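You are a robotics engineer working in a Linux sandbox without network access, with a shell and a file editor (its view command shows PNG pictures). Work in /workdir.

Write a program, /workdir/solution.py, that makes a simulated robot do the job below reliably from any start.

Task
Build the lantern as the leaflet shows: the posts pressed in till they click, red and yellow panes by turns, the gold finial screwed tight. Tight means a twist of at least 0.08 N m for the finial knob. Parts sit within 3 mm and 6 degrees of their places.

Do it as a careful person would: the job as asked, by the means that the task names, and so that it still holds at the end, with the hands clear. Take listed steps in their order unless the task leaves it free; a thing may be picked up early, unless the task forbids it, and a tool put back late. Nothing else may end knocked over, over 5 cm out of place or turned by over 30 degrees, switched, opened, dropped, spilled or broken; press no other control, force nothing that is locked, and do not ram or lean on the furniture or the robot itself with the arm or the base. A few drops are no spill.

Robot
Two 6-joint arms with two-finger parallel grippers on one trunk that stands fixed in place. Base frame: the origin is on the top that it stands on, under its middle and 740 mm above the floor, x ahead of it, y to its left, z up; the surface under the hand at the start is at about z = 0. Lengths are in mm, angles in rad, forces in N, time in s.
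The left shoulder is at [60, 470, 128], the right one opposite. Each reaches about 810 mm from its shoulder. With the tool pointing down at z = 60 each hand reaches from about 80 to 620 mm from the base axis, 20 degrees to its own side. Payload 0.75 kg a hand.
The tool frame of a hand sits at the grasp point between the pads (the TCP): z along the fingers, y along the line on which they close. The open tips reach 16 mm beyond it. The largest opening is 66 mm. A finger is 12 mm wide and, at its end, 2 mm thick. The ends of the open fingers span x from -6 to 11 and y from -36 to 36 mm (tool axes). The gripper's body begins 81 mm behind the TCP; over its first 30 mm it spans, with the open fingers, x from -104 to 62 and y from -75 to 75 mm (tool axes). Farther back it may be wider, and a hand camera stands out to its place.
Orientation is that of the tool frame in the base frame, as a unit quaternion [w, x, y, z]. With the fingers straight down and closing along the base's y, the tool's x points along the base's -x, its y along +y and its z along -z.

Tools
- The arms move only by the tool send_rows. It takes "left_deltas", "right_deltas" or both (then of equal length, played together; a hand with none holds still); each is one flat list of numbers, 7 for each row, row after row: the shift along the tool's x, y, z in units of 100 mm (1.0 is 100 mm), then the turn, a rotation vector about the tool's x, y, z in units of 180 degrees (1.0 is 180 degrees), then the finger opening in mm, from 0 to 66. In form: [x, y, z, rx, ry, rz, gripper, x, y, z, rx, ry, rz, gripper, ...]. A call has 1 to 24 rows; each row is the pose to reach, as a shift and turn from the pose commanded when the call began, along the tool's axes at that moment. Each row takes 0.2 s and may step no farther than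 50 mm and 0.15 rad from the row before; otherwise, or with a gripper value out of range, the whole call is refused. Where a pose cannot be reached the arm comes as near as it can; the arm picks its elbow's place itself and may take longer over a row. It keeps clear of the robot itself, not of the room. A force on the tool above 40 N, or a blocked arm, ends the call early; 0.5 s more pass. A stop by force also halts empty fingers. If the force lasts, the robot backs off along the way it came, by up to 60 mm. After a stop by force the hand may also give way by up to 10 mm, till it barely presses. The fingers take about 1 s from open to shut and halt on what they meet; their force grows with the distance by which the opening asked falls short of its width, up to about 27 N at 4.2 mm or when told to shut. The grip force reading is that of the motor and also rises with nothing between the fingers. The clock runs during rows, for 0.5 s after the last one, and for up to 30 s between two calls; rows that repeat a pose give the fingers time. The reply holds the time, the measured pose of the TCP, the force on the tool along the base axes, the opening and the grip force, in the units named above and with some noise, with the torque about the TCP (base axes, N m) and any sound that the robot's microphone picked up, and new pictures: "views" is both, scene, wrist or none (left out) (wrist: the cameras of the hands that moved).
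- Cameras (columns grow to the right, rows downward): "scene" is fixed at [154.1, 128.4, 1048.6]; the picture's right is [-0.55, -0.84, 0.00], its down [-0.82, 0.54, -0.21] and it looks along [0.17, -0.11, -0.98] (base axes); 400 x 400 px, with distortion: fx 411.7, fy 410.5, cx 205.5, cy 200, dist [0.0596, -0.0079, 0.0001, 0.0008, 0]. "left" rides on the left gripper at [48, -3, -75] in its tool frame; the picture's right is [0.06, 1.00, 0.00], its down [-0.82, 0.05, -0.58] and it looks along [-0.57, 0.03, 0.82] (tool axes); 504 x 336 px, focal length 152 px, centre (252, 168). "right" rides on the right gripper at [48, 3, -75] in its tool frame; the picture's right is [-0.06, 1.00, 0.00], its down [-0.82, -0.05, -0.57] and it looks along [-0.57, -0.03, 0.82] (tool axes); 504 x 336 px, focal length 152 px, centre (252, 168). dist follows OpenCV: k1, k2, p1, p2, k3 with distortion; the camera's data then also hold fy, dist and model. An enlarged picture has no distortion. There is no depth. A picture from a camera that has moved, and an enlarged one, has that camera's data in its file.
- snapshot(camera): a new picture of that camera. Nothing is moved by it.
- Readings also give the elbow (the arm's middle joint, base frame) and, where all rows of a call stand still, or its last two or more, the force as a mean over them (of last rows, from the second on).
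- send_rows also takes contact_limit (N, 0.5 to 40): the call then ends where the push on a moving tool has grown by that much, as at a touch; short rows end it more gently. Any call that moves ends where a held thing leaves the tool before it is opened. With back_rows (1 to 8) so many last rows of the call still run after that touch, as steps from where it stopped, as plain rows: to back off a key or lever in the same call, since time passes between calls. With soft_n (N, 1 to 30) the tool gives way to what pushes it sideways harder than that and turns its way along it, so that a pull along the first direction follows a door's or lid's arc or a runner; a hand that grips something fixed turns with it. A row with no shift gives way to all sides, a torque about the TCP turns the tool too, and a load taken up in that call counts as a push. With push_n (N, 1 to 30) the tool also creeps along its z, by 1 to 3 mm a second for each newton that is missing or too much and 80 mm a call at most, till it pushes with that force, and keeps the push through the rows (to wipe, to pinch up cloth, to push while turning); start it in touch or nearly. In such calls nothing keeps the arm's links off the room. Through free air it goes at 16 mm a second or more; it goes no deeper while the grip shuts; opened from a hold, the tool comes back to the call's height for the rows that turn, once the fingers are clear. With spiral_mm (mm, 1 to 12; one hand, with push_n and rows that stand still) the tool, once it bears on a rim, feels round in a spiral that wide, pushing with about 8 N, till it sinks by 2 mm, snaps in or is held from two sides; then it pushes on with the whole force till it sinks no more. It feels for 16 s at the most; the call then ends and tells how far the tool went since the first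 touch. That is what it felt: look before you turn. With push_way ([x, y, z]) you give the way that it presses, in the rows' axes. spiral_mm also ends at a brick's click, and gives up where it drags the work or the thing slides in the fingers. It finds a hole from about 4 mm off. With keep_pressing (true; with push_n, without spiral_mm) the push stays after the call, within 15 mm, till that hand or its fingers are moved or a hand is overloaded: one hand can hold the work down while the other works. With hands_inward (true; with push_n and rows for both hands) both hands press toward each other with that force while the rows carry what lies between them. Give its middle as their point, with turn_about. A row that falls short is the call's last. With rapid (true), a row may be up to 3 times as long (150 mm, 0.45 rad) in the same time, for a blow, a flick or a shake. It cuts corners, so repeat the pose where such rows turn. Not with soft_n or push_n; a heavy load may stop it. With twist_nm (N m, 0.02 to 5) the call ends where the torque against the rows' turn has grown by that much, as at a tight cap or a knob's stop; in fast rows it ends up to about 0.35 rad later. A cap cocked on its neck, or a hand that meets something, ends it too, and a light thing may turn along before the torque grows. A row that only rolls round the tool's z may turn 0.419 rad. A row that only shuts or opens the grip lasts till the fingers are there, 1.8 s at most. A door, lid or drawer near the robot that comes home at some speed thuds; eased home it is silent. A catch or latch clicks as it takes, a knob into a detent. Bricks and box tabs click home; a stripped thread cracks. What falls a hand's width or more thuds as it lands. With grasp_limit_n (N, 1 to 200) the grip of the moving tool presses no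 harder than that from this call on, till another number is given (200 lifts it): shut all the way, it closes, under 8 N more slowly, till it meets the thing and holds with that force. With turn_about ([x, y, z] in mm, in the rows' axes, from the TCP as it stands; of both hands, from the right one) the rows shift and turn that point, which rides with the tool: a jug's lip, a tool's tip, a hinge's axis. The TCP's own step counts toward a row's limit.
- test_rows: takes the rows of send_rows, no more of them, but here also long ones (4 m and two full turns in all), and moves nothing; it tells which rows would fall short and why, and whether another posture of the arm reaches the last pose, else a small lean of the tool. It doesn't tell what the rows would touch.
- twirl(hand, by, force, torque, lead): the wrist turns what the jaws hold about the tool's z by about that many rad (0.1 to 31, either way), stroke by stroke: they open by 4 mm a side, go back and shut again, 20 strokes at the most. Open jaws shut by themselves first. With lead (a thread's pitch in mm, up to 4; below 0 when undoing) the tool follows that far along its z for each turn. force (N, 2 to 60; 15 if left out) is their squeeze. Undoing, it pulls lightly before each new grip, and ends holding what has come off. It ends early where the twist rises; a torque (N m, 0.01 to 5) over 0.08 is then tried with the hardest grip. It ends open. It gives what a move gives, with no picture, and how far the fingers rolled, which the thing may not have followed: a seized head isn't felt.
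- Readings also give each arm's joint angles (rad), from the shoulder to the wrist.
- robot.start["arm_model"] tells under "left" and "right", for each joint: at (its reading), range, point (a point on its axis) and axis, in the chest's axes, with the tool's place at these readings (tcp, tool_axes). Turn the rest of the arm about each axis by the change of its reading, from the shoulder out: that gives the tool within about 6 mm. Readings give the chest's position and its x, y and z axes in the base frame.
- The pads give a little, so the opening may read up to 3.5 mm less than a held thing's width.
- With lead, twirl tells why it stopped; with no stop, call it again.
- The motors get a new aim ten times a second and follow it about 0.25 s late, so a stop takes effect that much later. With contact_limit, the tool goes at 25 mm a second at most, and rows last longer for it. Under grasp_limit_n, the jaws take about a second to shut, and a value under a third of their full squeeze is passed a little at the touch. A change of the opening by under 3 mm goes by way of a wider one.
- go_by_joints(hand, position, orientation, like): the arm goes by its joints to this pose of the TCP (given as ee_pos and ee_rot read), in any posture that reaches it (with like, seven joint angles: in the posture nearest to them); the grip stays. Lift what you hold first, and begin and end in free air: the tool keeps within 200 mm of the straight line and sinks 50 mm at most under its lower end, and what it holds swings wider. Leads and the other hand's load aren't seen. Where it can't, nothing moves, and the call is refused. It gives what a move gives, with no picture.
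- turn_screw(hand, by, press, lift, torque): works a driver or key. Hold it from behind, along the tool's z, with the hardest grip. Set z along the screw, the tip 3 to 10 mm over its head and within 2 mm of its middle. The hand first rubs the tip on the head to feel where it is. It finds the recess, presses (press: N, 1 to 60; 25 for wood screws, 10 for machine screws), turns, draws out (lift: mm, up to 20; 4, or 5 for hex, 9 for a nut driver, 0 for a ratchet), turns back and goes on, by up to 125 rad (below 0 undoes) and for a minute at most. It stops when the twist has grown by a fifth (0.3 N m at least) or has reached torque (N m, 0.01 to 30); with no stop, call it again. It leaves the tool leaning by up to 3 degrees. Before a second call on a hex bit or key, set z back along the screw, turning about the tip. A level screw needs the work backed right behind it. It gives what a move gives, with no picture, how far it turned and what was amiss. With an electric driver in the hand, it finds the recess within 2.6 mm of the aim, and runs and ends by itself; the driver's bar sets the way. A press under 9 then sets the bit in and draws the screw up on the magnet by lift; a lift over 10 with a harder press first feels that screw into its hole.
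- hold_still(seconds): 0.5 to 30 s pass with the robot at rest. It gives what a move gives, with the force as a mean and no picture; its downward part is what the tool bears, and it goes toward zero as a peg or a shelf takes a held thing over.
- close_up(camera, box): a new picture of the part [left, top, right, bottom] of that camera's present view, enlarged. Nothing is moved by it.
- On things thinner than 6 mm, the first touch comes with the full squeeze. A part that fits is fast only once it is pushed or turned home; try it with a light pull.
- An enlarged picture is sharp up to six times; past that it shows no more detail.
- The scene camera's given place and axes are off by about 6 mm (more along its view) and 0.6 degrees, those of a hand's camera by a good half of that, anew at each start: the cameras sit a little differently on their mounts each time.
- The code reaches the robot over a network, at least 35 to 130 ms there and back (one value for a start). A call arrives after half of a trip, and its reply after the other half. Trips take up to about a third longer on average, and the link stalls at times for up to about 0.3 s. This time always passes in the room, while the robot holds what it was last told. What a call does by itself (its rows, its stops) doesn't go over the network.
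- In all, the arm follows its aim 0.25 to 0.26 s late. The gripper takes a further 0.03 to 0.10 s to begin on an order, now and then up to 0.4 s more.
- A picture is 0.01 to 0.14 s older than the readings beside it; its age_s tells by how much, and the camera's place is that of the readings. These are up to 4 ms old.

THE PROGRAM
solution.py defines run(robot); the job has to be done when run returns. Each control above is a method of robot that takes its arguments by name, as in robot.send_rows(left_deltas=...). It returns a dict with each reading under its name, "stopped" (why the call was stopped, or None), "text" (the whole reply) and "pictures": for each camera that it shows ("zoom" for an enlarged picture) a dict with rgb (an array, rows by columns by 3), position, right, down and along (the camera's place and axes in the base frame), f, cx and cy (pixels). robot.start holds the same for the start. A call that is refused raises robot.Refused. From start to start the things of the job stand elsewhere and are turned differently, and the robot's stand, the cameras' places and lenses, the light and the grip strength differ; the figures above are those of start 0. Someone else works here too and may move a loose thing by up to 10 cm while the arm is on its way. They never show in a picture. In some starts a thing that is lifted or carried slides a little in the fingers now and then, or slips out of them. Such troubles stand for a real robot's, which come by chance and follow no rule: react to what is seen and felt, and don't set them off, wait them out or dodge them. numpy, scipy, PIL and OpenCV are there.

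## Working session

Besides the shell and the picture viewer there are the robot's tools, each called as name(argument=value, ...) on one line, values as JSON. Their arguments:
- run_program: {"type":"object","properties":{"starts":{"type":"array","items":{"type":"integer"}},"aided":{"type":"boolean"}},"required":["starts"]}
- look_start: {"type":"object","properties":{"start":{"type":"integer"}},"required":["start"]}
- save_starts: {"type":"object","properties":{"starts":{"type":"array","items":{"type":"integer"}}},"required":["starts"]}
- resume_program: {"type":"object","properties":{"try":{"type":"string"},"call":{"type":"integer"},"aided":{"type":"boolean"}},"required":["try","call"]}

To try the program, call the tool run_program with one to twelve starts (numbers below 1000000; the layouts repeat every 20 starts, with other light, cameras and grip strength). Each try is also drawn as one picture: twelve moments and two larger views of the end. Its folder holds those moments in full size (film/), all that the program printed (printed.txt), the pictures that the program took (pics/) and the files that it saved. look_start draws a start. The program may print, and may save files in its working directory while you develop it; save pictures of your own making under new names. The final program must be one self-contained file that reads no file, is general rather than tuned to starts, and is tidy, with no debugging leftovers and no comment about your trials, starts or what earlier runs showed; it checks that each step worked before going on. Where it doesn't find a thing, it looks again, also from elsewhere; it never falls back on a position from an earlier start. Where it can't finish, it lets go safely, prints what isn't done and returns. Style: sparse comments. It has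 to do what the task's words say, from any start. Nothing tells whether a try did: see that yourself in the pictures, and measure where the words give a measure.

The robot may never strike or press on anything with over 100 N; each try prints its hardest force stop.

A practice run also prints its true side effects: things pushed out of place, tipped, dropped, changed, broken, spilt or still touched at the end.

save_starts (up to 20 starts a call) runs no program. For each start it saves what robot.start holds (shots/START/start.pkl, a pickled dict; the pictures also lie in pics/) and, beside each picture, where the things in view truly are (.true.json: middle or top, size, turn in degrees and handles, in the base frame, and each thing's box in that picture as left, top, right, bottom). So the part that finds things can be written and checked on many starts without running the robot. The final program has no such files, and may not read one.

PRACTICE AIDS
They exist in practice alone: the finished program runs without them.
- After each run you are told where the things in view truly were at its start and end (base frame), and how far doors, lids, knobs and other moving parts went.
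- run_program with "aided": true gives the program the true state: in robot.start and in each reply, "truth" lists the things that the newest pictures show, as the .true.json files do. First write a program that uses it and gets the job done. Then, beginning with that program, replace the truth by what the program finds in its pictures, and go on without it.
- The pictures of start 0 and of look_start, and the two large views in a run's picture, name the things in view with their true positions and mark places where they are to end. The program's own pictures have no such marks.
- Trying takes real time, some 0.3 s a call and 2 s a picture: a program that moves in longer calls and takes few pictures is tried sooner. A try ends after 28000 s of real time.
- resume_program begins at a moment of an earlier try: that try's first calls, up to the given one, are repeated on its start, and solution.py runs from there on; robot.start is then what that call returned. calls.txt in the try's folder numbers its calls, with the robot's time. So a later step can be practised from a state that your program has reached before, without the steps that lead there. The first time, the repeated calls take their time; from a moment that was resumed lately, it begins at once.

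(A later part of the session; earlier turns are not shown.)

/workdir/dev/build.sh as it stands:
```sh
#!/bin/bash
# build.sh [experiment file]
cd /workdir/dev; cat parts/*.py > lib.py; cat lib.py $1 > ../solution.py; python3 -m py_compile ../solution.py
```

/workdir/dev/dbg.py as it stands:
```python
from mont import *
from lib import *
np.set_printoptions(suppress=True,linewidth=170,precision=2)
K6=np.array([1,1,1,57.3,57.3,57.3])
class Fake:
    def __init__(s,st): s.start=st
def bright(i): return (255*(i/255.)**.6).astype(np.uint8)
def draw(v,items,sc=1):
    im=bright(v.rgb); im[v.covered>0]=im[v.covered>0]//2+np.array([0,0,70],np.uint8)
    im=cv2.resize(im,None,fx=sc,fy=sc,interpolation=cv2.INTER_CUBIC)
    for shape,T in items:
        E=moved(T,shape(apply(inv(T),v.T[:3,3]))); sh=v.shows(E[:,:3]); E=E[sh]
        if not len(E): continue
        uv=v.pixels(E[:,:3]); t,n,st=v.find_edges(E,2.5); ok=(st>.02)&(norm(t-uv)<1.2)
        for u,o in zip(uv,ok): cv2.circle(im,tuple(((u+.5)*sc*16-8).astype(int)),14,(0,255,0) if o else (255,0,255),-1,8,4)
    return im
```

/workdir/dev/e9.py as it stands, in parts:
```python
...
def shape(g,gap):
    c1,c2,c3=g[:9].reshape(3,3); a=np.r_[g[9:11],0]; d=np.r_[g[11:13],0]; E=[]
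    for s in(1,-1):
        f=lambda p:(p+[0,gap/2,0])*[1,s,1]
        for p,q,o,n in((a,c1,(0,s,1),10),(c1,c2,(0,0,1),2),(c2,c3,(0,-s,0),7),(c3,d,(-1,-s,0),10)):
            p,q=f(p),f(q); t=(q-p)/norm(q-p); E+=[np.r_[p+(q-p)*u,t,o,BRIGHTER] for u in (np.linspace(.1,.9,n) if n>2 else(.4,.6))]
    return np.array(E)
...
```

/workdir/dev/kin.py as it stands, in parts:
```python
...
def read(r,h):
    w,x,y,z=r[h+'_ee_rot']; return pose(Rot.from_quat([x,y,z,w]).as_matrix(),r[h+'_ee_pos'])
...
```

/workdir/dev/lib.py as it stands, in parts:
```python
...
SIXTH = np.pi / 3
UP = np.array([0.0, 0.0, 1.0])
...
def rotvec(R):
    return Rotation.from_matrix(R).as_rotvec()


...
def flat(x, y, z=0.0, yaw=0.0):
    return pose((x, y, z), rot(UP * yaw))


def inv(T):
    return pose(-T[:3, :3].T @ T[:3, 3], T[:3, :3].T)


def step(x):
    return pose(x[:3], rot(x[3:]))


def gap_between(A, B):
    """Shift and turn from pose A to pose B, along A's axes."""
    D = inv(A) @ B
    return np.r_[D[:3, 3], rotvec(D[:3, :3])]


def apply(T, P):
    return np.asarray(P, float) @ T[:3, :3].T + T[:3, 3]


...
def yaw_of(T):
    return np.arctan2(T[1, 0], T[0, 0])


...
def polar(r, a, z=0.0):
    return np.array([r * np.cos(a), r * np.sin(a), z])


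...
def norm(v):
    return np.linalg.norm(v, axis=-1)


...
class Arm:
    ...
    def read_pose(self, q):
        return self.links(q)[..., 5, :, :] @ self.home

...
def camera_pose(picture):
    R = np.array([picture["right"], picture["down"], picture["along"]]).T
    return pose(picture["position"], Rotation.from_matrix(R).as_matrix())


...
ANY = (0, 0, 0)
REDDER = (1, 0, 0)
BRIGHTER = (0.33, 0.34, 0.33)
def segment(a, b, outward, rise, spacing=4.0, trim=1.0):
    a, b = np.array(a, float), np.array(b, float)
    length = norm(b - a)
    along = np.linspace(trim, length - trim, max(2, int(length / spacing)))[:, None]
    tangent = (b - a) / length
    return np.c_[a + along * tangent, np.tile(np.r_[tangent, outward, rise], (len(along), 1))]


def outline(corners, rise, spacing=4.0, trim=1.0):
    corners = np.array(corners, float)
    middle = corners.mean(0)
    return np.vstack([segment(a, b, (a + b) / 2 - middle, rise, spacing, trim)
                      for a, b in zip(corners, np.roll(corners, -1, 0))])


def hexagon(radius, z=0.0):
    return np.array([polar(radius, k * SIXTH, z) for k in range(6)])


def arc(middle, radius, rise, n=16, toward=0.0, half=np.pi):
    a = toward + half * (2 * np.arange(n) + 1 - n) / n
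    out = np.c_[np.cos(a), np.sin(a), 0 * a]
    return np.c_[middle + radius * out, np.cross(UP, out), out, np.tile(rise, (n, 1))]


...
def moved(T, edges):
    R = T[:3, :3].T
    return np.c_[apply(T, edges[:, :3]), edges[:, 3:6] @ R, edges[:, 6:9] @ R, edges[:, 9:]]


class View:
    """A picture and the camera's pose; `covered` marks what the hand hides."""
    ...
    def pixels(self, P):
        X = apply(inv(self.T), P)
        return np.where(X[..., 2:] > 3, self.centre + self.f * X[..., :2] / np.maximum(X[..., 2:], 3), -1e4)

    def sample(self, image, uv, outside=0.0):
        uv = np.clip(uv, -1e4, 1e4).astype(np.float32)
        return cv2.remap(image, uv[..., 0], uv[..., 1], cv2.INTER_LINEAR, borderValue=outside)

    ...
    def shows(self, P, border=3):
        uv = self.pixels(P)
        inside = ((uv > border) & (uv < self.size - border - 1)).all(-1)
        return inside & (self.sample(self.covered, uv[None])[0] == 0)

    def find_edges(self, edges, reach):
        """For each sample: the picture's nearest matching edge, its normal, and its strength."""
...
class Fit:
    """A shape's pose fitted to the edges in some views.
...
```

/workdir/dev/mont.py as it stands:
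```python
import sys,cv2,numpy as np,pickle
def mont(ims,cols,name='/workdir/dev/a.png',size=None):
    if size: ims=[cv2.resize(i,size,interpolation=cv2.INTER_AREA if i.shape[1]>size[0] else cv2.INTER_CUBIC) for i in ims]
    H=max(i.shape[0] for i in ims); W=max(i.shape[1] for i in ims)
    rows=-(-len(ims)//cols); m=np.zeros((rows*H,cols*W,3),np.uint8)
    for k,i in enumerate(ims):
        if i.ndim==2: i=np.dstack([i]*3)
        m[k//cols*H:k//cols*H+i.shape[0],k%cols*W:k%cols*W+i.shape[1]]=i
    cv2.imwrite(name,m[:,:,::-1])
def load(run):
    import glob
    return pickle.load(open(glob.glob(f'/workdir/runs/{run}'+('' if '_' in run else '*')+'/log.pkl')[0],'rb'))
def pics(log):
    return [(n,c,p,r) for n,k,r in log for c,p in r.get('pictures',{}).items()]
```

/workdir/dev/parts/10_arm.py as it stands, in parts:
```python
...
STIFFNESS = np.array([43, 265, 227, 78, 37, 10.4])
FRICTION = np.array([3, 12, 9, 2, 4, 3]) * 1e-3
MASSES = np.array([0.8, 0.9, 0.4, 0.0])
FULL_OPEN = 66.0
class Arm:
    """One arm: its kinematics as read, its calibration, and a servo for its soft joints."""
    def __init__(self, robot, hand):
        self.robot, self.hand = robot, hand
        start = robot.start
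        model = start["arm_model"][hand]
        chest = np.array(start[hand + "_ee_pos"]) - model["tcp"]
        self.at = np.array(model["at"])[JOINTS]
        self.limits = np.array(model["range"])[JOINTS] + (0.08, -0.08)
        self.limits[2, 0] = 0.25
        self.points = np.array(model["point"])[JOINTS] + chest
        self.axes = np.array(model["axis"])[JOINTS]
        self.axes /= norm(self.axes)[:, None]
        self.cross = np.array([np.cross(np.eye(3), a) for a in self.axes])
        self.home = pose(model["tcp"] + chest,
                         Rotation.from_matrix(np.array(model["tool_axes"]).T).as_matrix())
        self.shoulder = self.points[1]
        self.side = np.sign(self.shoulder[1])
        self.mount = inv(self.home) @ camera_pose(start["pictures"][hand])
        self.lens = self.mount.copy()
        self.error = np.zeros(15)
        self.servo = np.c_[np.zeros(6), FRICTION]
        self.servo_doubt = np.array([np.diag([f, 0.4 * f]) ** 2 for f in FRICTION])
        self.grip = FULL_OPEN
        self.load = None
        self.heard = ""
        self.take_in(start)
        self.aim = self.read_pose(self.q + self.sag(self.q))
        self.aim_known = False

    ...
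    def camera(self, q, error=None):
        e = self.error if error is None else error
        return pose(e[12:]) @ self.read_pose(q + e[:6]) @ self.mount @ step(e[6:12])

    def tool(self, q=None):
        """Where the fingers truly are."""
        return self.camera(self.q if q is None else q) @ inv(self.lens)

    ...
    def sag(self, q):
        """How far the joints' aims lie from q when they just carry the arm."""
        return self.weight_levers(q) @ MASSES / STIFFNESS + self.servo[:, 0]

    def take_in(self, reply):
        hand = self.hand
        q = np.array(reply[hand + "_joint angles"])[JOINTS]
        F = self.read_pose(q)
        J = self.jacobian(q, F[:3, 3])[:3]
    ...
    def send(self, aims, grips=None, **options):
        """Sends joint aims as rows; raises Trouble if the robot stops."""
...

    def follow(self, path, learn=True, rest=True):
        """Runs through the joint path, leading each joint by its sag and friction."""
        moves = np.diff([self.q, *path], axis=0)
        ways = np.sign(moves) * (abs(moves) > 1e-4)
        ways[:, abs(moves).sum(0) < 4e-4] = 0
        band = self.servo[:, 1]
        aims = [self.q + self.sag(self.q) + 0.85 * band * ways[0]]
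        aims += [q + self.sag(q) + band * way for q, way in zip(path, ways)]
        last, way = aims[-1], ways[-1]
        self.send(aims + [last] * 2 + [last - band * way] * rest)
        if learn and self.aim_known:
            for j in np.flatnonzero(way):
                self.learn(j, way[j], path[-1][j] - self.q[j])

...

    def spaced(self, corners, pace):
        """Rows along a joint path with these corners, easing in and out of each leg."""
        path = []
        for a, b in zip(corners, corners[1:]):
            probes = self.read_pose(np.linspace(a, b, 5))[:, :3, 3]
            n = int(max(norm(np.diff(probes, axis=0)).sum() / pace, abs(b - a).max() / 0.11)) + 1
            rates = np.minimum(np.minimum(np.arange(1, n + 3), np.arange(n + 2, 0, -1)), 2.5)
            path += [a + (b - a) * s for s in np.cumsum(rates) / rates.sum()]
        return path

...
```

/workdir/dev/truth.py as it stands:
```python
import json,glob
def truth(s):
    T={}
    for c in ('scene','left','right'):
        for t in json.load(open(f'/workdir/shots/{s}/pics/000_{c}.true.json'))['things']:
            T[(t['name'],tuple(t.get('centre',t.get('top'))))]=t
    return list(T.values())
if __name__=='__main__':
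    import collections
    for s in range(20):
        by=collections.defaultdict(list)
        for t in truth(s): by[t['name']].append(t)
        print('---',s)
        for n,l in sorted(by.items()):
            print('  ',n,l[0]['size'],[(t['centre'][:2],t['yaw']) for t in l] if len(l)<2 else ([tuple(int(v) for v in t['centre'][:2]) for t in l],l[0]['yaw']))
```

View /workdir/dev/a.png

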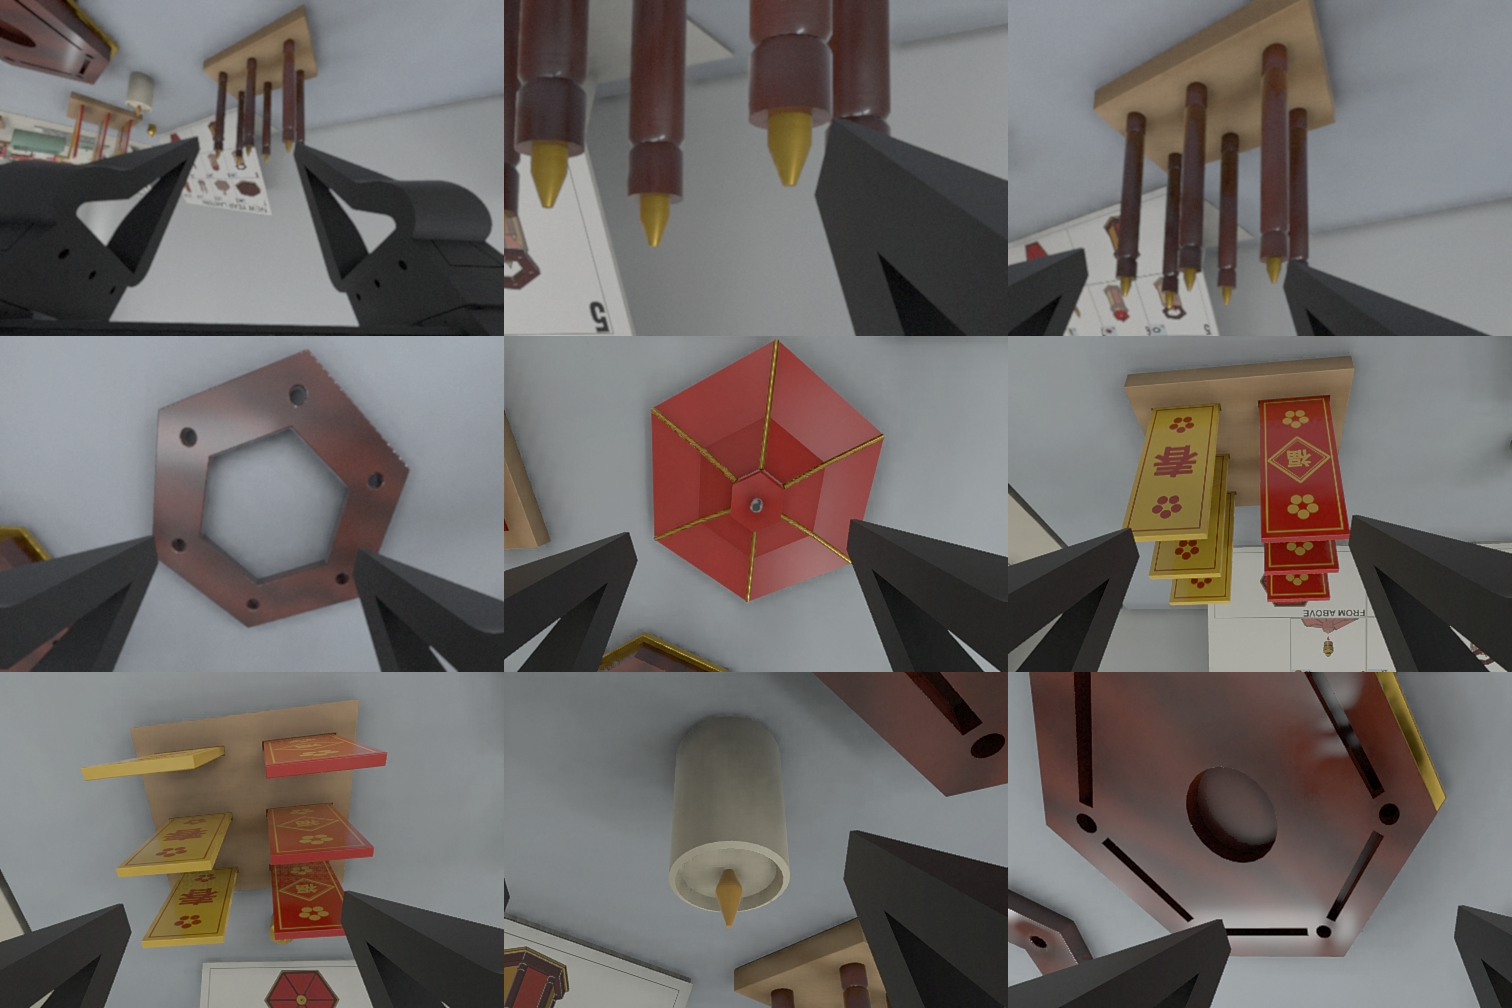

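```bash
cd /workdir/dev; cp -r parts parts_old1; python3 - <<'EOF'
import re
p='parts/10_arm.py'; s=open(p).read()
s=s.replace("FRICTION = np.array([3, 12, 9, 2, 4, 3]) * 1e-3","FRICTION = np.array([2.2, 4.35, 8.3, 2.7, 2.7, 2.0]) * 1e-3")
s=s.replace("MASSES = np.array([0.8, 0.9, 0.4, 0.0])","MASSES = np.array([0.56, 0.69, 0.02, 0.05])")
s=s.replace("""        self.servo = np.c_[np.zeros(6), FRICTION]
        self.servo_doubt = np.array([np.diag([f, 0.4 * f]) ** 2 for f in FRICTION])
""","")
s=s.replace(" @ MASSES / STIFFNESS + self.servo[:, 0]\n",""" @ MASSES / STIFFNESS

    def band(self, q):
        \"\"\"How far an aim may lead a joint before friction lets it go.\"\"\"
        return FRICTION + (0, 0.48 * abs(self.sag(q)[1]), 0, 0, 0, 0)
""")
a=s.index("    def follow("); b=s.index("    def spaced(")
s=s[:a]+'''    def follow(self, path, grip=None):
        """Runs through the joint path, leading each joint by its sag and friction."""
        moves = np.diff([self.q, *path], axis=0)
        ways = np.sign(moves) * (abs(moves) > 1e-4)
        ways[:, abs(moves).sum(0) < 4e-4] = 0
        aims = [q + self.sag(q) + self.band(q) * way
                for q, way in zip([self.q, *path], [0.85 * ways[0], *ways])]
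        self.send(aims + [aims[-1]] * 2 + [path[-1] + self.sag(path[-1])], grip)

'''+s[b:]
open(p,'w').write(s)
EOF
cat > parts/30_shapes.py <<'EOF'


# ---------------------------------------------------------------- shapes

BASE_TOP = 30.0
HOLE_RING = 69.55
SLOT_RING = HOLE_RING * np.cos(SIXTH / 2)


def rectangle(half_x, half_y, z=0.0):
    return np.array([(half_x, half_y, z), (-half_x, half_y, z),
                     (-half_x, -half_y, z), (half_x, -half_y, z)])


def hole_place(k):
    return flat(*polar(HOLE_RING, k * SIXTH), k * SIXTH)


def slot_place(k):
    return flat(*polar(SLOT_RING, (k + 0.5) * SIXTH), (k + 0.5) * SIXTH)


BASE_EDGES = np.vstack(
    [arc(hole_place(k)[:3, 3], 4.4, REDDER, 12) for k in range(6)]
    + [outline(apply(slot_place(k), rectangle(2.85, 26)), REDDER) for k in range(6)]
    + [arc(np.zeros(3), 20.15, ANY, 24), outline(hexagon(90), ANY, 6, 3)])


def base_edges(eye):
    return BASE_EDGES


def finger_edges(gap):
    corners = np.array([(11.29, 10.02, 0), (7.78, 1.62, 18.39), (8.23, -0.07, 17.25),
                        (-1.68, -0.15, 17.16), (-8.11, 1.67, 0)]) + (0, gap / 2, 0)
    sides = [(0, (0, 1, 0)), (2, (0, -1, 0)), (3, (-1, -1, 0))]
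    return np.vstack([segment(corners[i] * flip, corners[i + 1] * flip, out * flip, BRIGHTER, 1.5)
                      for i, out in sides for flip in (np.ones(3), np.array([1, -1, 1]))])
EOF
cat > e10.py <<'EOF'
from dbg import *
import glob,time
from truth import truth
def groove_search(v,T0,half=170):
    g=np.arange(-half,half+1,1.5); X,Y=np.meshgrid(g,g)
    uv=v.pixels(apply(T0,np.stack([X,Y,X*0],-1))).astype(np.float32)
    im=cv2.remap(np.log(v.rgb[...,0].astype(np.float32)+20),uv[...,0],uv[...,1],cv2.INTER_LINEAR,borderMode=cv2.BORDER_REPLICATE)
    im=cv2.morphologyEx(im,cv2.MORPH_BLACKHAT,np.ones((9,9),np.uint8)); im=cv2.GaussianBlur(np.minimum(im,.6),(0,0),1.2)
    best=(-1,)
    for s in (.95,1,1.05):
      for a in np.radians(np.arange(0,60,3)):
        t=np.zeros((111,111),np.float32)
        P=np.array([polar(69.5*s/1.5,a+k*np.pi/3)[:2]+55 for k in range(6)])
        cv2.polylines(t,[np.round(P).astype(int)],True,1,3); t=cv2.GaussianBlur(t,(0,0),1.2)
        m=cv2.matchTemplate(im,t,cv2.TM_CCOEFF_NORMED); _,mx,_,l=cv2.minMaxLoc(m)
        if mx>best[0]: best=(mx,g[l[0]+55],g[l[1]+55],a,s)
    _,x,y,a,s=best
    T=T0@flat(x,y,0,a); T[:3,3]=v.T[:3,3]+(T[:3,3]-v.T[:3,3])/s
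    return T,best
OUT={}
ims=[]
for d in ('005_start5','006_start0','006_start1','006_start3','006_start11'):
    L=load(d); arms={h:Arm(Fake(L[0][2]),h) for h in('left','right')}; V=[]
    for n,k,r in L[1:]:
        if 'left_ee_pos' in r:
            for a in arms.values(): a.take_in(r)
        if n.startswith('close_up'):
            a=arms[k['camera']]; v=View(r['pictures']['zoom'],a.camera(a.q)); v.q=a.q.copy(); v.arm=a; v.tag=n.split(':')[1]; v.gap=a.gap; V.append(v)
    obs=[]
    for v in V:
        if v.tag=='base':
            t=time.time(); T,b=groove_search(v,flat(290,-50,30)); f=Fit([v],base_edges,T,[20,20,20,.1,.1,.1],7)
            obs.append((v,inv(v.T)@f.T,f.doubt)); 
            print(d,v.arm.hand,round(b[0],2),'share %.2f'%f.share,f.seen,f.T[:3,3],rotvec(f.T[:3,:3])*57.3,np.sqrt(np.diag(f.doubt))*K6,'%.2f'%(time.time()-t)) if d[-1] in'03' else 0
            if d[-1]=='3': ims.append(draw(v,[(base_edges,f.T)]))
    PR=np.array([.01,.01,.01,.05,.05,.05,4,4,5,.01,.01,.01,1.5,1.5,3])
    B0=obs[0][0].T@obs[0][1]
    def res(x):
        B=flat(x[0],x[1],30,x[2]); e={'left':x[3:18]*PR,'right':x[18:]*PR}; r=[x[3:]]
        for v,C,cov in obs:
            M=v.arm.camera(v.q,e[v.arm.hand])@C; M=M@flat(0,0,0,-SIXTH*round((yaw_of(M)-x[2])/SIXTH))
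            r.append(gap_between(B,M)/[.4,.4,.6,.003,.003,.002])
        return np.concatenate(r)
    o=least_squares(res,np.r_[B0[:2,3],yaw_of(B0),np.zeros(30)],loss='soft_l1',f_scale=2); x=o.x
    print(d,'base',x[:2],x[2]*57.3,'rms',(o.fun[30:].reshape(-1,6)*[.4,.4,.6,.003,.003,.002]*K6).std(0))
    for h,e in(('left',x[3:18]),('right',x[18:])):
        arms[h].error=e*PR; print('   ',h,arms[h].error*np.r_[[57.3]*6,K6,1,1,1])
        fv=[v for v in V if v.tag=='finger' and v.arm.hand==h]
        a=arms[h]; a.lens=a.mount@step(np.r_[0,0,0,a.error[9:12]])
        if fv:
            for v in fv: v.T=a.lens; v.shape=finger_edges(v.gap)
            F=[Fit([v],lambda e:v.shape,np.eye(4),[6,6,8,1e-4,1e-4,1e-4],6) for v in fv]
            for f in F: print('       finger',f.T[:3,3],'%.2f'%f.share,np.sqrt(np.diag(f.doubt))[:3])
            print('       from calib',(a.mount@inv(a.mount@step(a.error[6:12])))[:3,3])
            a.lens=inv(F[0].T)@a.lens
    for v in V: v.T=v.arm.camera(v.q); v.hand=v.arm.hand; v.tool=v.arm.tool(v.q); del v.arm
    OUT[d]=(V,flat(x[0],x[1],30,x[2]))
pickle.dump(OUT,open('cal.pkl','wb'))
mont(ims,4)
EOF
./build.sh; python3 e10.py
```

```text
005_start5 base [294.44 -70.78] 29.910812783220702 rms [0.46 0.42 0.44 0.05 0.06 0.05]
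    left [-0.08 -0.07 -0.07  0.45 -2.65 -1.18  3.52  0.94 -8.85  0.13 -0.24 -0.18  0.15  1.01  2.01]
    right [ 0.3   0.69 -0.28 -1.91 -1.72 -0.77  4.22 -1.78  0.41  0.19 -0.16 -0.23 -0.15 -1.01  5.41]
006_start0 left 0.67 share 0.99 359 [275.05 -80.91  40.05] [-2.55  3.64 31.3 ] [0.08 0.15 0.27 0.18 0.18 0.1 ] 0.23
006_start0 left 0.74 share 0.99 353 [271.73 -83.47  39.68] [-2.78  3.46 30.51] [0.06 0.09 0.24 0.21 0.2  0.08] 0.22
006_start0 left 0.69 share 0.87 342 [275.75 -86.08  38.82] [-2.34  3.29 30.8 ] [0.08 0.11 0.25 0.2  0.25 0.1 ] 0.18
006_start0 left 0.47 share 1.00 230 [271.41 -84.65  39.82] [-2.42  2.49 30.98] [0.1  0.08 0.31 0.43 0.51 0.08] 0.10
006_start0 right 0.76 share 1.00 359 [278.42 -58.95  22.81] [ 2.17  0.19 28.11] [0.07 0.07 0.22 0.2  0.2  0.08] 0.10
006_start0 right 0.71 share 0.97 359 [277.09 -54.45  21.73] [ 2.45 -0.4  28.21] [0.07 0.09 0.23 0.3  0.31 0.08] 0.10
006_start0 right 0.73 share 0.96 359 [284.33 -60.48  21.46] [ 1.9  -0.65 28.09] [0.08 0.07 0.22 0.28 0.28 0.08] 0.10
006_start0 right 0.77 share 1.00 352 [281.78 -51.74  22.74] [ 2.5  -0.66 28.08] [0.09 0.09 0.19 0.36 0.34 0.07] 0.10
006_start0 base [279.55 -69.72] 30.070230574205127 rms [0.11 0.11 0.2  0.07 0.2  0.05]
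    left [ 1.1   0.29 -0.42 -3.49  2.11 -0.17 -3.58 -3.06  5.41  0.03  0.2   0.22 -0.26 -0.69  1.19]
       finger [ 2.    3.2  -9.63] 0.98 [0.05 0.04 0.12]
       finger [ 1.9   3.21 -9.54] 1.00 [0.08 0.04 0.21]
       finger [ 1.4   3.27 -8.64] 0.94 [0.35 0.07 0.82]
       from calib [ 0.77  3.25 -6.2 ]
    right [ 0.17  0.01 -0.22 -1.15  2.08 -1.68 -0.29  5.83 -3.18 -0.33 -0.08 -0.13  0.26  0.69  2.38]
       finger [4.04 0.53 2.15] 0.79 [0.06 0.04 0.16]
       finger [4.02 0.49 2.35] 0.87 [0.08 0.04 0.25]
       finger [3.61 0.44 3.57] 1.00 [0.36 0.04 1.  ]
       from calib [3.38 0.64 6.22]
006_start1 base [281.28 -73.16] 29.70757958425811 rms [0.05 0.07 0.16 0.05 0.06 0.07]
    left [ 0.18 -0.48 -0.17  0.8   0.06 -1.67  0.35 -0.13 -6.08  0.09 -0.17 -0.05 -0.11  0.17  1.34]
       finger [-2.52 -0.33  1.12] 0.79 [0.06 0.04 0.16]
       finger [-2.48 -0.28  1.21] 0.98 [0.1  0.04 0.26]
       finger [-2.39 -0.26  0.9 ] 1.00 [0.41 0.05 0.99]
       from calib [-3.72  0.15  4.82]
    right [-0.08 -0.14 -0.14 -1.49  2.43  3.14 -0.46 -0.38 -3.47 -0.47  0.07  0.2   0.11 -0.17  0.83]
       finger [-0.88  0.66 -0.58] 0.81 [0.06 0.04 0.16]
       finger [-0.83  0.63 -0.46] 1.00 [0.09 0.04 0.25]
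       finger [-0.78  0.61 -0.71] 0.95 [0.4  0.05 0.97]
       from calib [-1.69  0.24  3.04]
006_start3 left 0.72 share 1.00 359 [289.96 -28.28  17.1 ] [-0.89  0.59 27.84] [0.07 0.09 0.24 0.19 0.2  0.08] 0.21
006_start3 left 0.77 share 0.98 359 [283.27 -18.24  14.85] [-0.2   1.35 27.25] [0.07 0.09 0.27 0.3  0.29 0.09] 0.15
006_start3 left 0.77 share 0.99 359 [277.65 -30.87  15.35] [-1.05  2.17 27.44] [0.08 0.08 0.22 0.28 0.27 0.08] 0.16
006_start3 left 0.76 share 1.00 359 [275.33 -19.45  14.57] [-0.12  1.69 27.43] [0.09 0.09 0.21 0.34 0.34 0.07] 0.21
006_start3 right 0.75 share 0.97 359 [286.95 -23.68  19.84] [-1.94 -0.3  32.77] [0.12 0.12 0.28 0.18 0.18 0.1 ] 0.20
006_start3 right 0.75 share 0.97 359 [284.5  -24.29  21.04] [-1.15  0.28 32.68] [0.08 0.08 0.26 0.24 0.24 0.08] 0.20
006_start3 right 0.7 share 0.91 359 [285.82 -22.99  21.48] [-1.74 -0.38 32.76] [0.09 0.1  0.27 0.23 0.21 0.1 ] 0.21
006_start3 right 0.57 share 0.98 287 [284.56 -22.76  20.79] [-0.87 -0.44 32.75] [0.09 0.09 0.22 0.4  0.31 0.08] 0.21
006_start3 base [287.65 -16.68] 30.402135025879605 rms [0.05 0.07 0.32 0.03 0.05 0.02]
    left [  0.38  -0.17  -0.19  -1.85   0.71   3.06  -3.43   3.47 -10.86   0.47  -0.23  -0.22  -0.28  -0.27   1.91]
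       finger [-1.81  3.47  8.17] 1.00 [0.06 0.04 0.16]
       finger [-1.85  3.45  8.15] 1.00 [0.1  0.04 0.28]
       finger [-1.76  3.43  7.72] 1.00 [0.43 0.08 1.1 ]
       from calib [-3.84  4.1  10.44]
    right [-0.33  0.02 -0.28  1.02 -0.61  1.93  0.75  1.12 -4.03 -0.42 -0.03  0.05  0.28  0.27  1.66]
       finger [ 0.36 -0.56  0.14] 0.90 [0.05 0.04 0.14]
       finger [ 0.33 -0.55  0.1 ] 1.00 [0.09 0.04 0.24]
       finger [ 0.31 -0.56 -0.03] 0.94 [0.39 0.05 0.97]
       from calib [-0.79 -0.76  4.3 ]
006_start11 base [288.21 -18.5 ] 30.470616778834376 rms [0.15 0.1  0.28 0.05 0.09 0.04]
    left [-2.22 -0.61 -0.19  4.97  1.59  2.24 -0.16 -0.13 -3.04 -0.09  0.1  -0.03  0.39  1.    1.47]
       finger [-0.27  0.24  1.71] 0.69 [0.06 0.04 0.17]
       finger [-0.34  0.16  1.3 ] 1.00 [0.1  0.04 0.28]
       finger [ 0.18  0.07 -0.11] 1.00 [0.41 0.05 1.04]
       from calib [-1.73  0.11  2.49]
    right [-0.09 -0.59 -0.08  1.86 -1.72 -1.19  0.76 -1.99 -2.74  0.05  0.28  0.12 -0.39 -1.   -0.01]
       finger [-1.66 -0.68 -2.95] 0.94 [0.05 0.04 0.14]
       finger [-1.65 -0.68 -2.99] 1.00 [0.09 0.04 0.23]
       finger [-1.14 -0.64 -4.3 ] 1.00 [0.39 0.04 0.9 ]
       from calib [-3.2  -1.4   1.05]
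```

```bash
cd /workdir/dev; cat >> dbg.py <<'EOF'
def refine(items,shape,g,sig,reaches=(8,5,3,2.5,2.5),psig=(5,5,1,.02,.02,.2)):
    """items: list of (views,T); shape(g,eye); returns g and poses"""
    g=np.array(g,float); n=len(g); x=np.zeros(n+6*len(items)); sig=np.array(sig,float); psig=np.array(psig,float)
    def un(x): return g+x[:n]*sig,[T@step(x[n+6*i:n+6*i+6]*psig) for i,(V,T) in enumerate(items)]
    for reach in reaches:
        gg,Ts=un(x); M=[]
        for i,(V,_) in enumerate(items):
            for v in V:
                eye=apply(inv(Ts[i]),v.T[:3,3]); E=moved(Ts[i],shape(gg,eye)); M.append((i,v,eye,v.shows(E[:,:3]))+v.find_edges(E,reach))
        def f(x):
            gg,Ts=un(x)
            return np.concatenate([((v.pixels(apply(Ts[i],shape(gg,eye)[:,:3]))-t)*nn).sum(1)*sh*np.clip(st/.04-.25,0,1) for i,v,eye,sh,t,nn,st in M]+[x*.5])
        o=least_squares(f,x,loss='cauchy',f_scale=reach/4,max_nfev=8); x=o.x
    return un(x)
def seg(a,b,out,rise,n=6):
    a,b=np.array(a,float),np.array(b,float); t=(b-a)/norm(b-a); u=np.linspace(.08,.92,n)[:,None]
    return np.c_[a+(b-a)*u,np.tile(np.r_[t,out,rise],(n,1))]
def fl(eye,low,high,rise,n=6):
    toward=np.arctan2(eye[1],eye[0]); slope=(high[0]-low[0])/(high[1]-low[1])
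    spread=np.arccos(np.clip((low[0]+slope*(eye[2]-low[1]))/norm(eye[:2]),-1,1))
    return np.vstack([seg(polar(low[0],a,low[1]),polar(high[0],a,high[1]),polar(1,a),rise,n) for a in(toward-spread,toward+spread)])
def ol(c,rise,n=6):
    c=np.array(c,float); m=c.mean(0); return np.vstack([seg(a,b,(a+b)/2-m,rise,n) for a,b in zip(c,np.roll(c,-1,0))])
EOF
cat > e11.py <<'EOF'
from dbg import *
from truth import truth
D=pickle.load(open('cal.pkl','rb')); V,B=D['005_start5']; T=truth(5)
by=lambda t:[v for v in V if v.tag==t]
tr=lambda n:[t for t in T if t['name']==n]
def profile(v,axis_xy,uv):
    # intersection of pixel ray with the vertical plane through the axis facing the camera
    d=v.T[:3,:3]@np.r_[(np.array(uv)-v.centre)/v.f,1]; o=v.T[:3,3]; n=np.r_[axis_xy-o[:2],0]; n/=norm(n)
    p=o+d*((np.r_[axis_xy,0]-o)@n)/(d@n); return p
def side(v,xy,z0,z1,w,sc=6):
    n=np.r_[xy-v.T[:2,3],0]; n/=norm(n); t=np.cross(n,UP)
    a=np.arange(-w,w,1/sc); z=np.arange(z1,z0,-1/sc); P=np.r_[xy,0]+a[None,:,None]*t+z[:,None,None]*UP
    im=bright(v.sample(v.rgb,v.pixels(P)))
    for k,zz in enumerate(z):
        if abs(zz-10*round(zz/10))<.5/sc: im[k,::4]=(0,255,255); cv2.putText(im,str(int(round(zz))),(0,k),0,.4,(255,255,0))
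    for k,aa in enumerate(a):
        if abs(aa-10*round(aa/10))<.5/sc: im[::4,k]=(0,255,255)
    return im
if __name__=='__main__':
    print([t['centre'] for t in tr('lantern post')],tr('electric candle'),by('post')[0].T[:3,3])
    ims=[side(v,np.array(xy,float),0,160,25) for v,xy in((by('post')[0],(475,181)),(by('posttop')[0],(475,181)),(by('post')[0],(472,129)))]
    ims.append(side(by('candle')[0],np.array((414.,-71)),-20,90,30))
    mont(ims,4)
EOF
python3 e11.py
```

```text
[[475.0, 181.0, 79.0], [472.0, 129.0, 79.0], [469.0, 78.0, 79.0], [527.0, 178.0, 79.0], [524.0, 126.0, 79.0], [521.0, 74.0, 79.0]] [{'name': 'electric candle', 'centre': [414.0, -71.0, 36.0], 'size': [38.0, 38.0, 72.0], 'yaw': 130.0, 'tilt': 0, 'foot_top_z': [0.0, 72.0]}] [326.31 242.71 195.09]
```

View /workdir/dev/a.png

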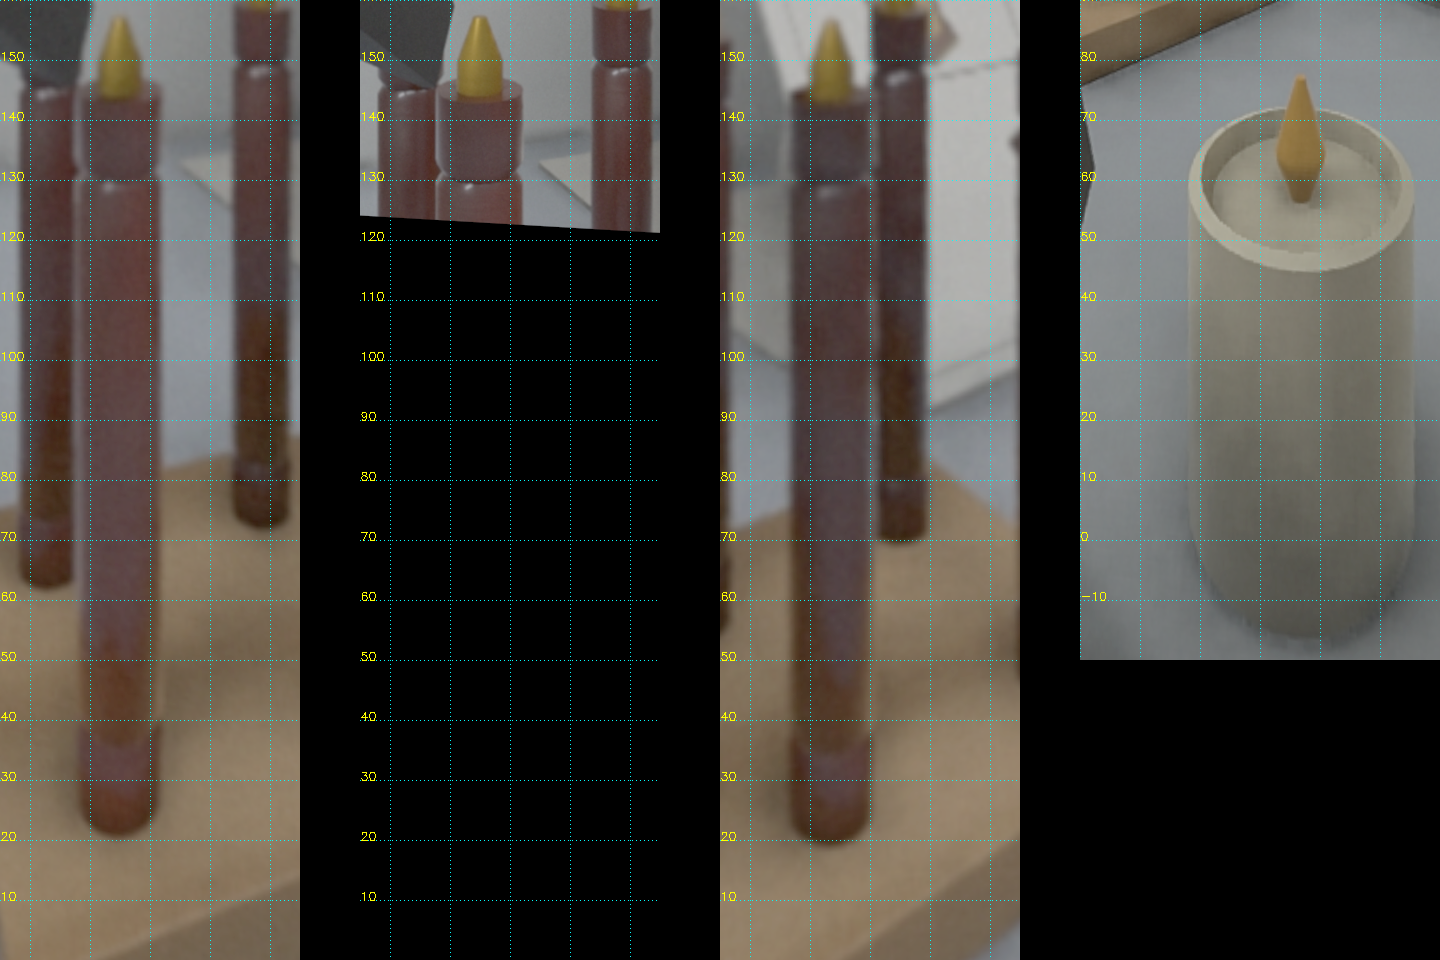

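```bash
cd /workdir/dev; python3 - <<'EOF'
from dbg import *
L=load('006_start1'); a=Arm(Fake(L[0][2]),'left')
for n,k,r in L[1:22]:
    if 'left_ee_pos' in r: a.take_in(r); last=r
    if n.startswith('close_up') and k['camera']=='left':
        p=r['pictures']['zoom']; print(gap_between(a.read_pose(a.q)@a.mount,camera_pose(p))*K6)
print({k:v for k,v in p.items() if k!='rgb'}); print(last['text']); print(r['text']); print(L[0][2]['arm_model']['left'])
EOF
cat ../runs/006_start1/calls.txt | head -8; ls ../runs/006_start1
```

```text
[ 0.21 -0.33 -0.03 -0.    0.05  0.01]
[ 0.21 -0.33 -0.03 -0.    0.05  0.01]
[ 0.14  0.08 -0.1  -0.05  0.    0.01]
[ 0.07  0.12 -0.07 -0.04  0.01  0.01]
[ 0.17  0.06 -0.08 -0.05 -0.01 -0.  ]
[ 0.15  0.02 -0.01 -0.04 -0.    0.01]
[ 0.05  0.3   0.64  0.03 -0.01  0.12]
[ 0.23 -0.34  0.25 -0.    0.01  0.03]
{'position': array([209.1,  -3.2, 290.5]), 'right': array([-0.27,  0.96,  0.  ]), 'down': array([0.79, 0.22, 0.58]), 'along': array([ 0.56,  0.16, -0.82]), 'f': 303.8, 'cx': 252.0, 'cy': 336.0, 'age_s': 0.025}
time: 34.1
left_ee_pos: [254.7, 12.0, 201.4]
left_ee_rot: [-0.005, 0.876, 0.482, 0.0]
left_contact_force: [1.4, -5.2, -0.9]
left_torque: [0.15, -0.06, 0.04]
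left_finger_gap: 66.0
left_grasp_force: 0.0
left_joint angles: [1.169, 0.531, 0.0, 0.892, 0.0, 1.73, -0.967]
left_elbow: [139.1, 282.9, 356.9]
right_ee_pos: [301.0, -399.4, 272.9]
right_ee_rot: [0.004, -0.149, 0.989, -0.001]
right_contact_force: [1.3, 1.0, -0.4]
right_torque: [-0.06, 0.03, -0.02]
right_finger_gap: 66.0
right_grasp_force: 0.1
right_joint angles: [0.288, -0.351, 0.0, 1.78, -0.003, 1.705, -0.012]
right_elbow: [14.9, -483.1, 430.2]
left joints allow a turn about the tool's z of: [2.094, -4.014]
chest position: [-0.0, 0.2, 128.1]
chest axes: [[1.0, 0.0, 0.0], [0.0, 1.0, 0.0], [0.0, 0.0, 1.0]]
time: 34.1
left_ee_pos: [254.7, 12.0, 201.4]
left_ee_rot: [-0.005, 0.876, 0.482, 0.0]
left_contact_force: [1.4, -5.2, -0.9]
left_torque: [0.15, -0.06, 0.04]
left_finger_gap: 66.0
left_grasp_force: 0.0
left_joint angles: [1.169, 0.531, 0.0, 0.892, 0.0, 1.73, -0.967]
left_elbow: [139.1, 282.9, 356.9]
right_ee_pos: [301.0, -399.4, 272.9]
right_ee_rot: [0.004, -0.149, 0.989, -0.001]
right_contact_force: [1.3, 1.0, -0.4]
right_torque: [-0.06, 0.03, -0.02]
right_finger_gap: 66.0
right_grasp_force: 0.1
right_joint angles: [0.288, -0.351, 0.0, 1.78, -0.003, 1.705, -0.012]
right_elbow: [14.9, -483.1, 430.2]
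left joints allow a turn about the tool's z of: [2.094, -4.014]
chest position: [-0.0, 0.2, 128.1]
chest axes: [[1.0, 0.0, 0.0], [0.0, 1.0, 0.0], [0.0, 0.0, 1.0]]
{'at': [0.71908, 0.16336, 0.0, 1.3926, -0.00052, 1.60117, 0.71454], 'range': [[-3.05433, 3.05433], [-1.81514, 1.22173], [0.0, 0.0], [0.03491, 3.10669], [-3.05433, 3.05433], [-1.8326, 2.19911], [-3.05433, 3.05433]], 'point': [[60.0, 470.0, -48.0], [60.0, 470.0, 0.0], [60.0, 470.0, 0.0], [140.9, 399.2, 286.4], [291.4, 267.4, 289.3], [366.6, 201.6, 290.8], [365.4, 202.7, 186.1]], 'axis': [[0.0, 0.0, -1.0], [0.6587, 0.7524, 0.0], [0.0, 0.0, 0.0], [0.6587, 0.7524, 0.0], [-0.7523, 0.6586, -0.0149], [0.6587, 0.7524, 0.0005], [0.0113, -0.0106, 0.9999]], 'slides': [False, False, False, False, False, False, False], 'tcp': [364.4, 203.7, 91.1], 'tool_axes': [[-0.9999, 0.0037, 0.0105], [0.0038, 0.9999, 0.0105], [-0.0105, 0.0106, -0.9999]]}
1 3.2 s send_rows
2 4.0 s go_by_joints
3 7.6 s send_rows
4 8.4 s go_by_joints
5 12.0 s send_rows
6 12.1 s close_up
7 12.2 s close_up
8 14.9 s send_rows
calls.txt
film
film.png
log.pkl
notes.pkl
pics
printed.txt
solution.py
```

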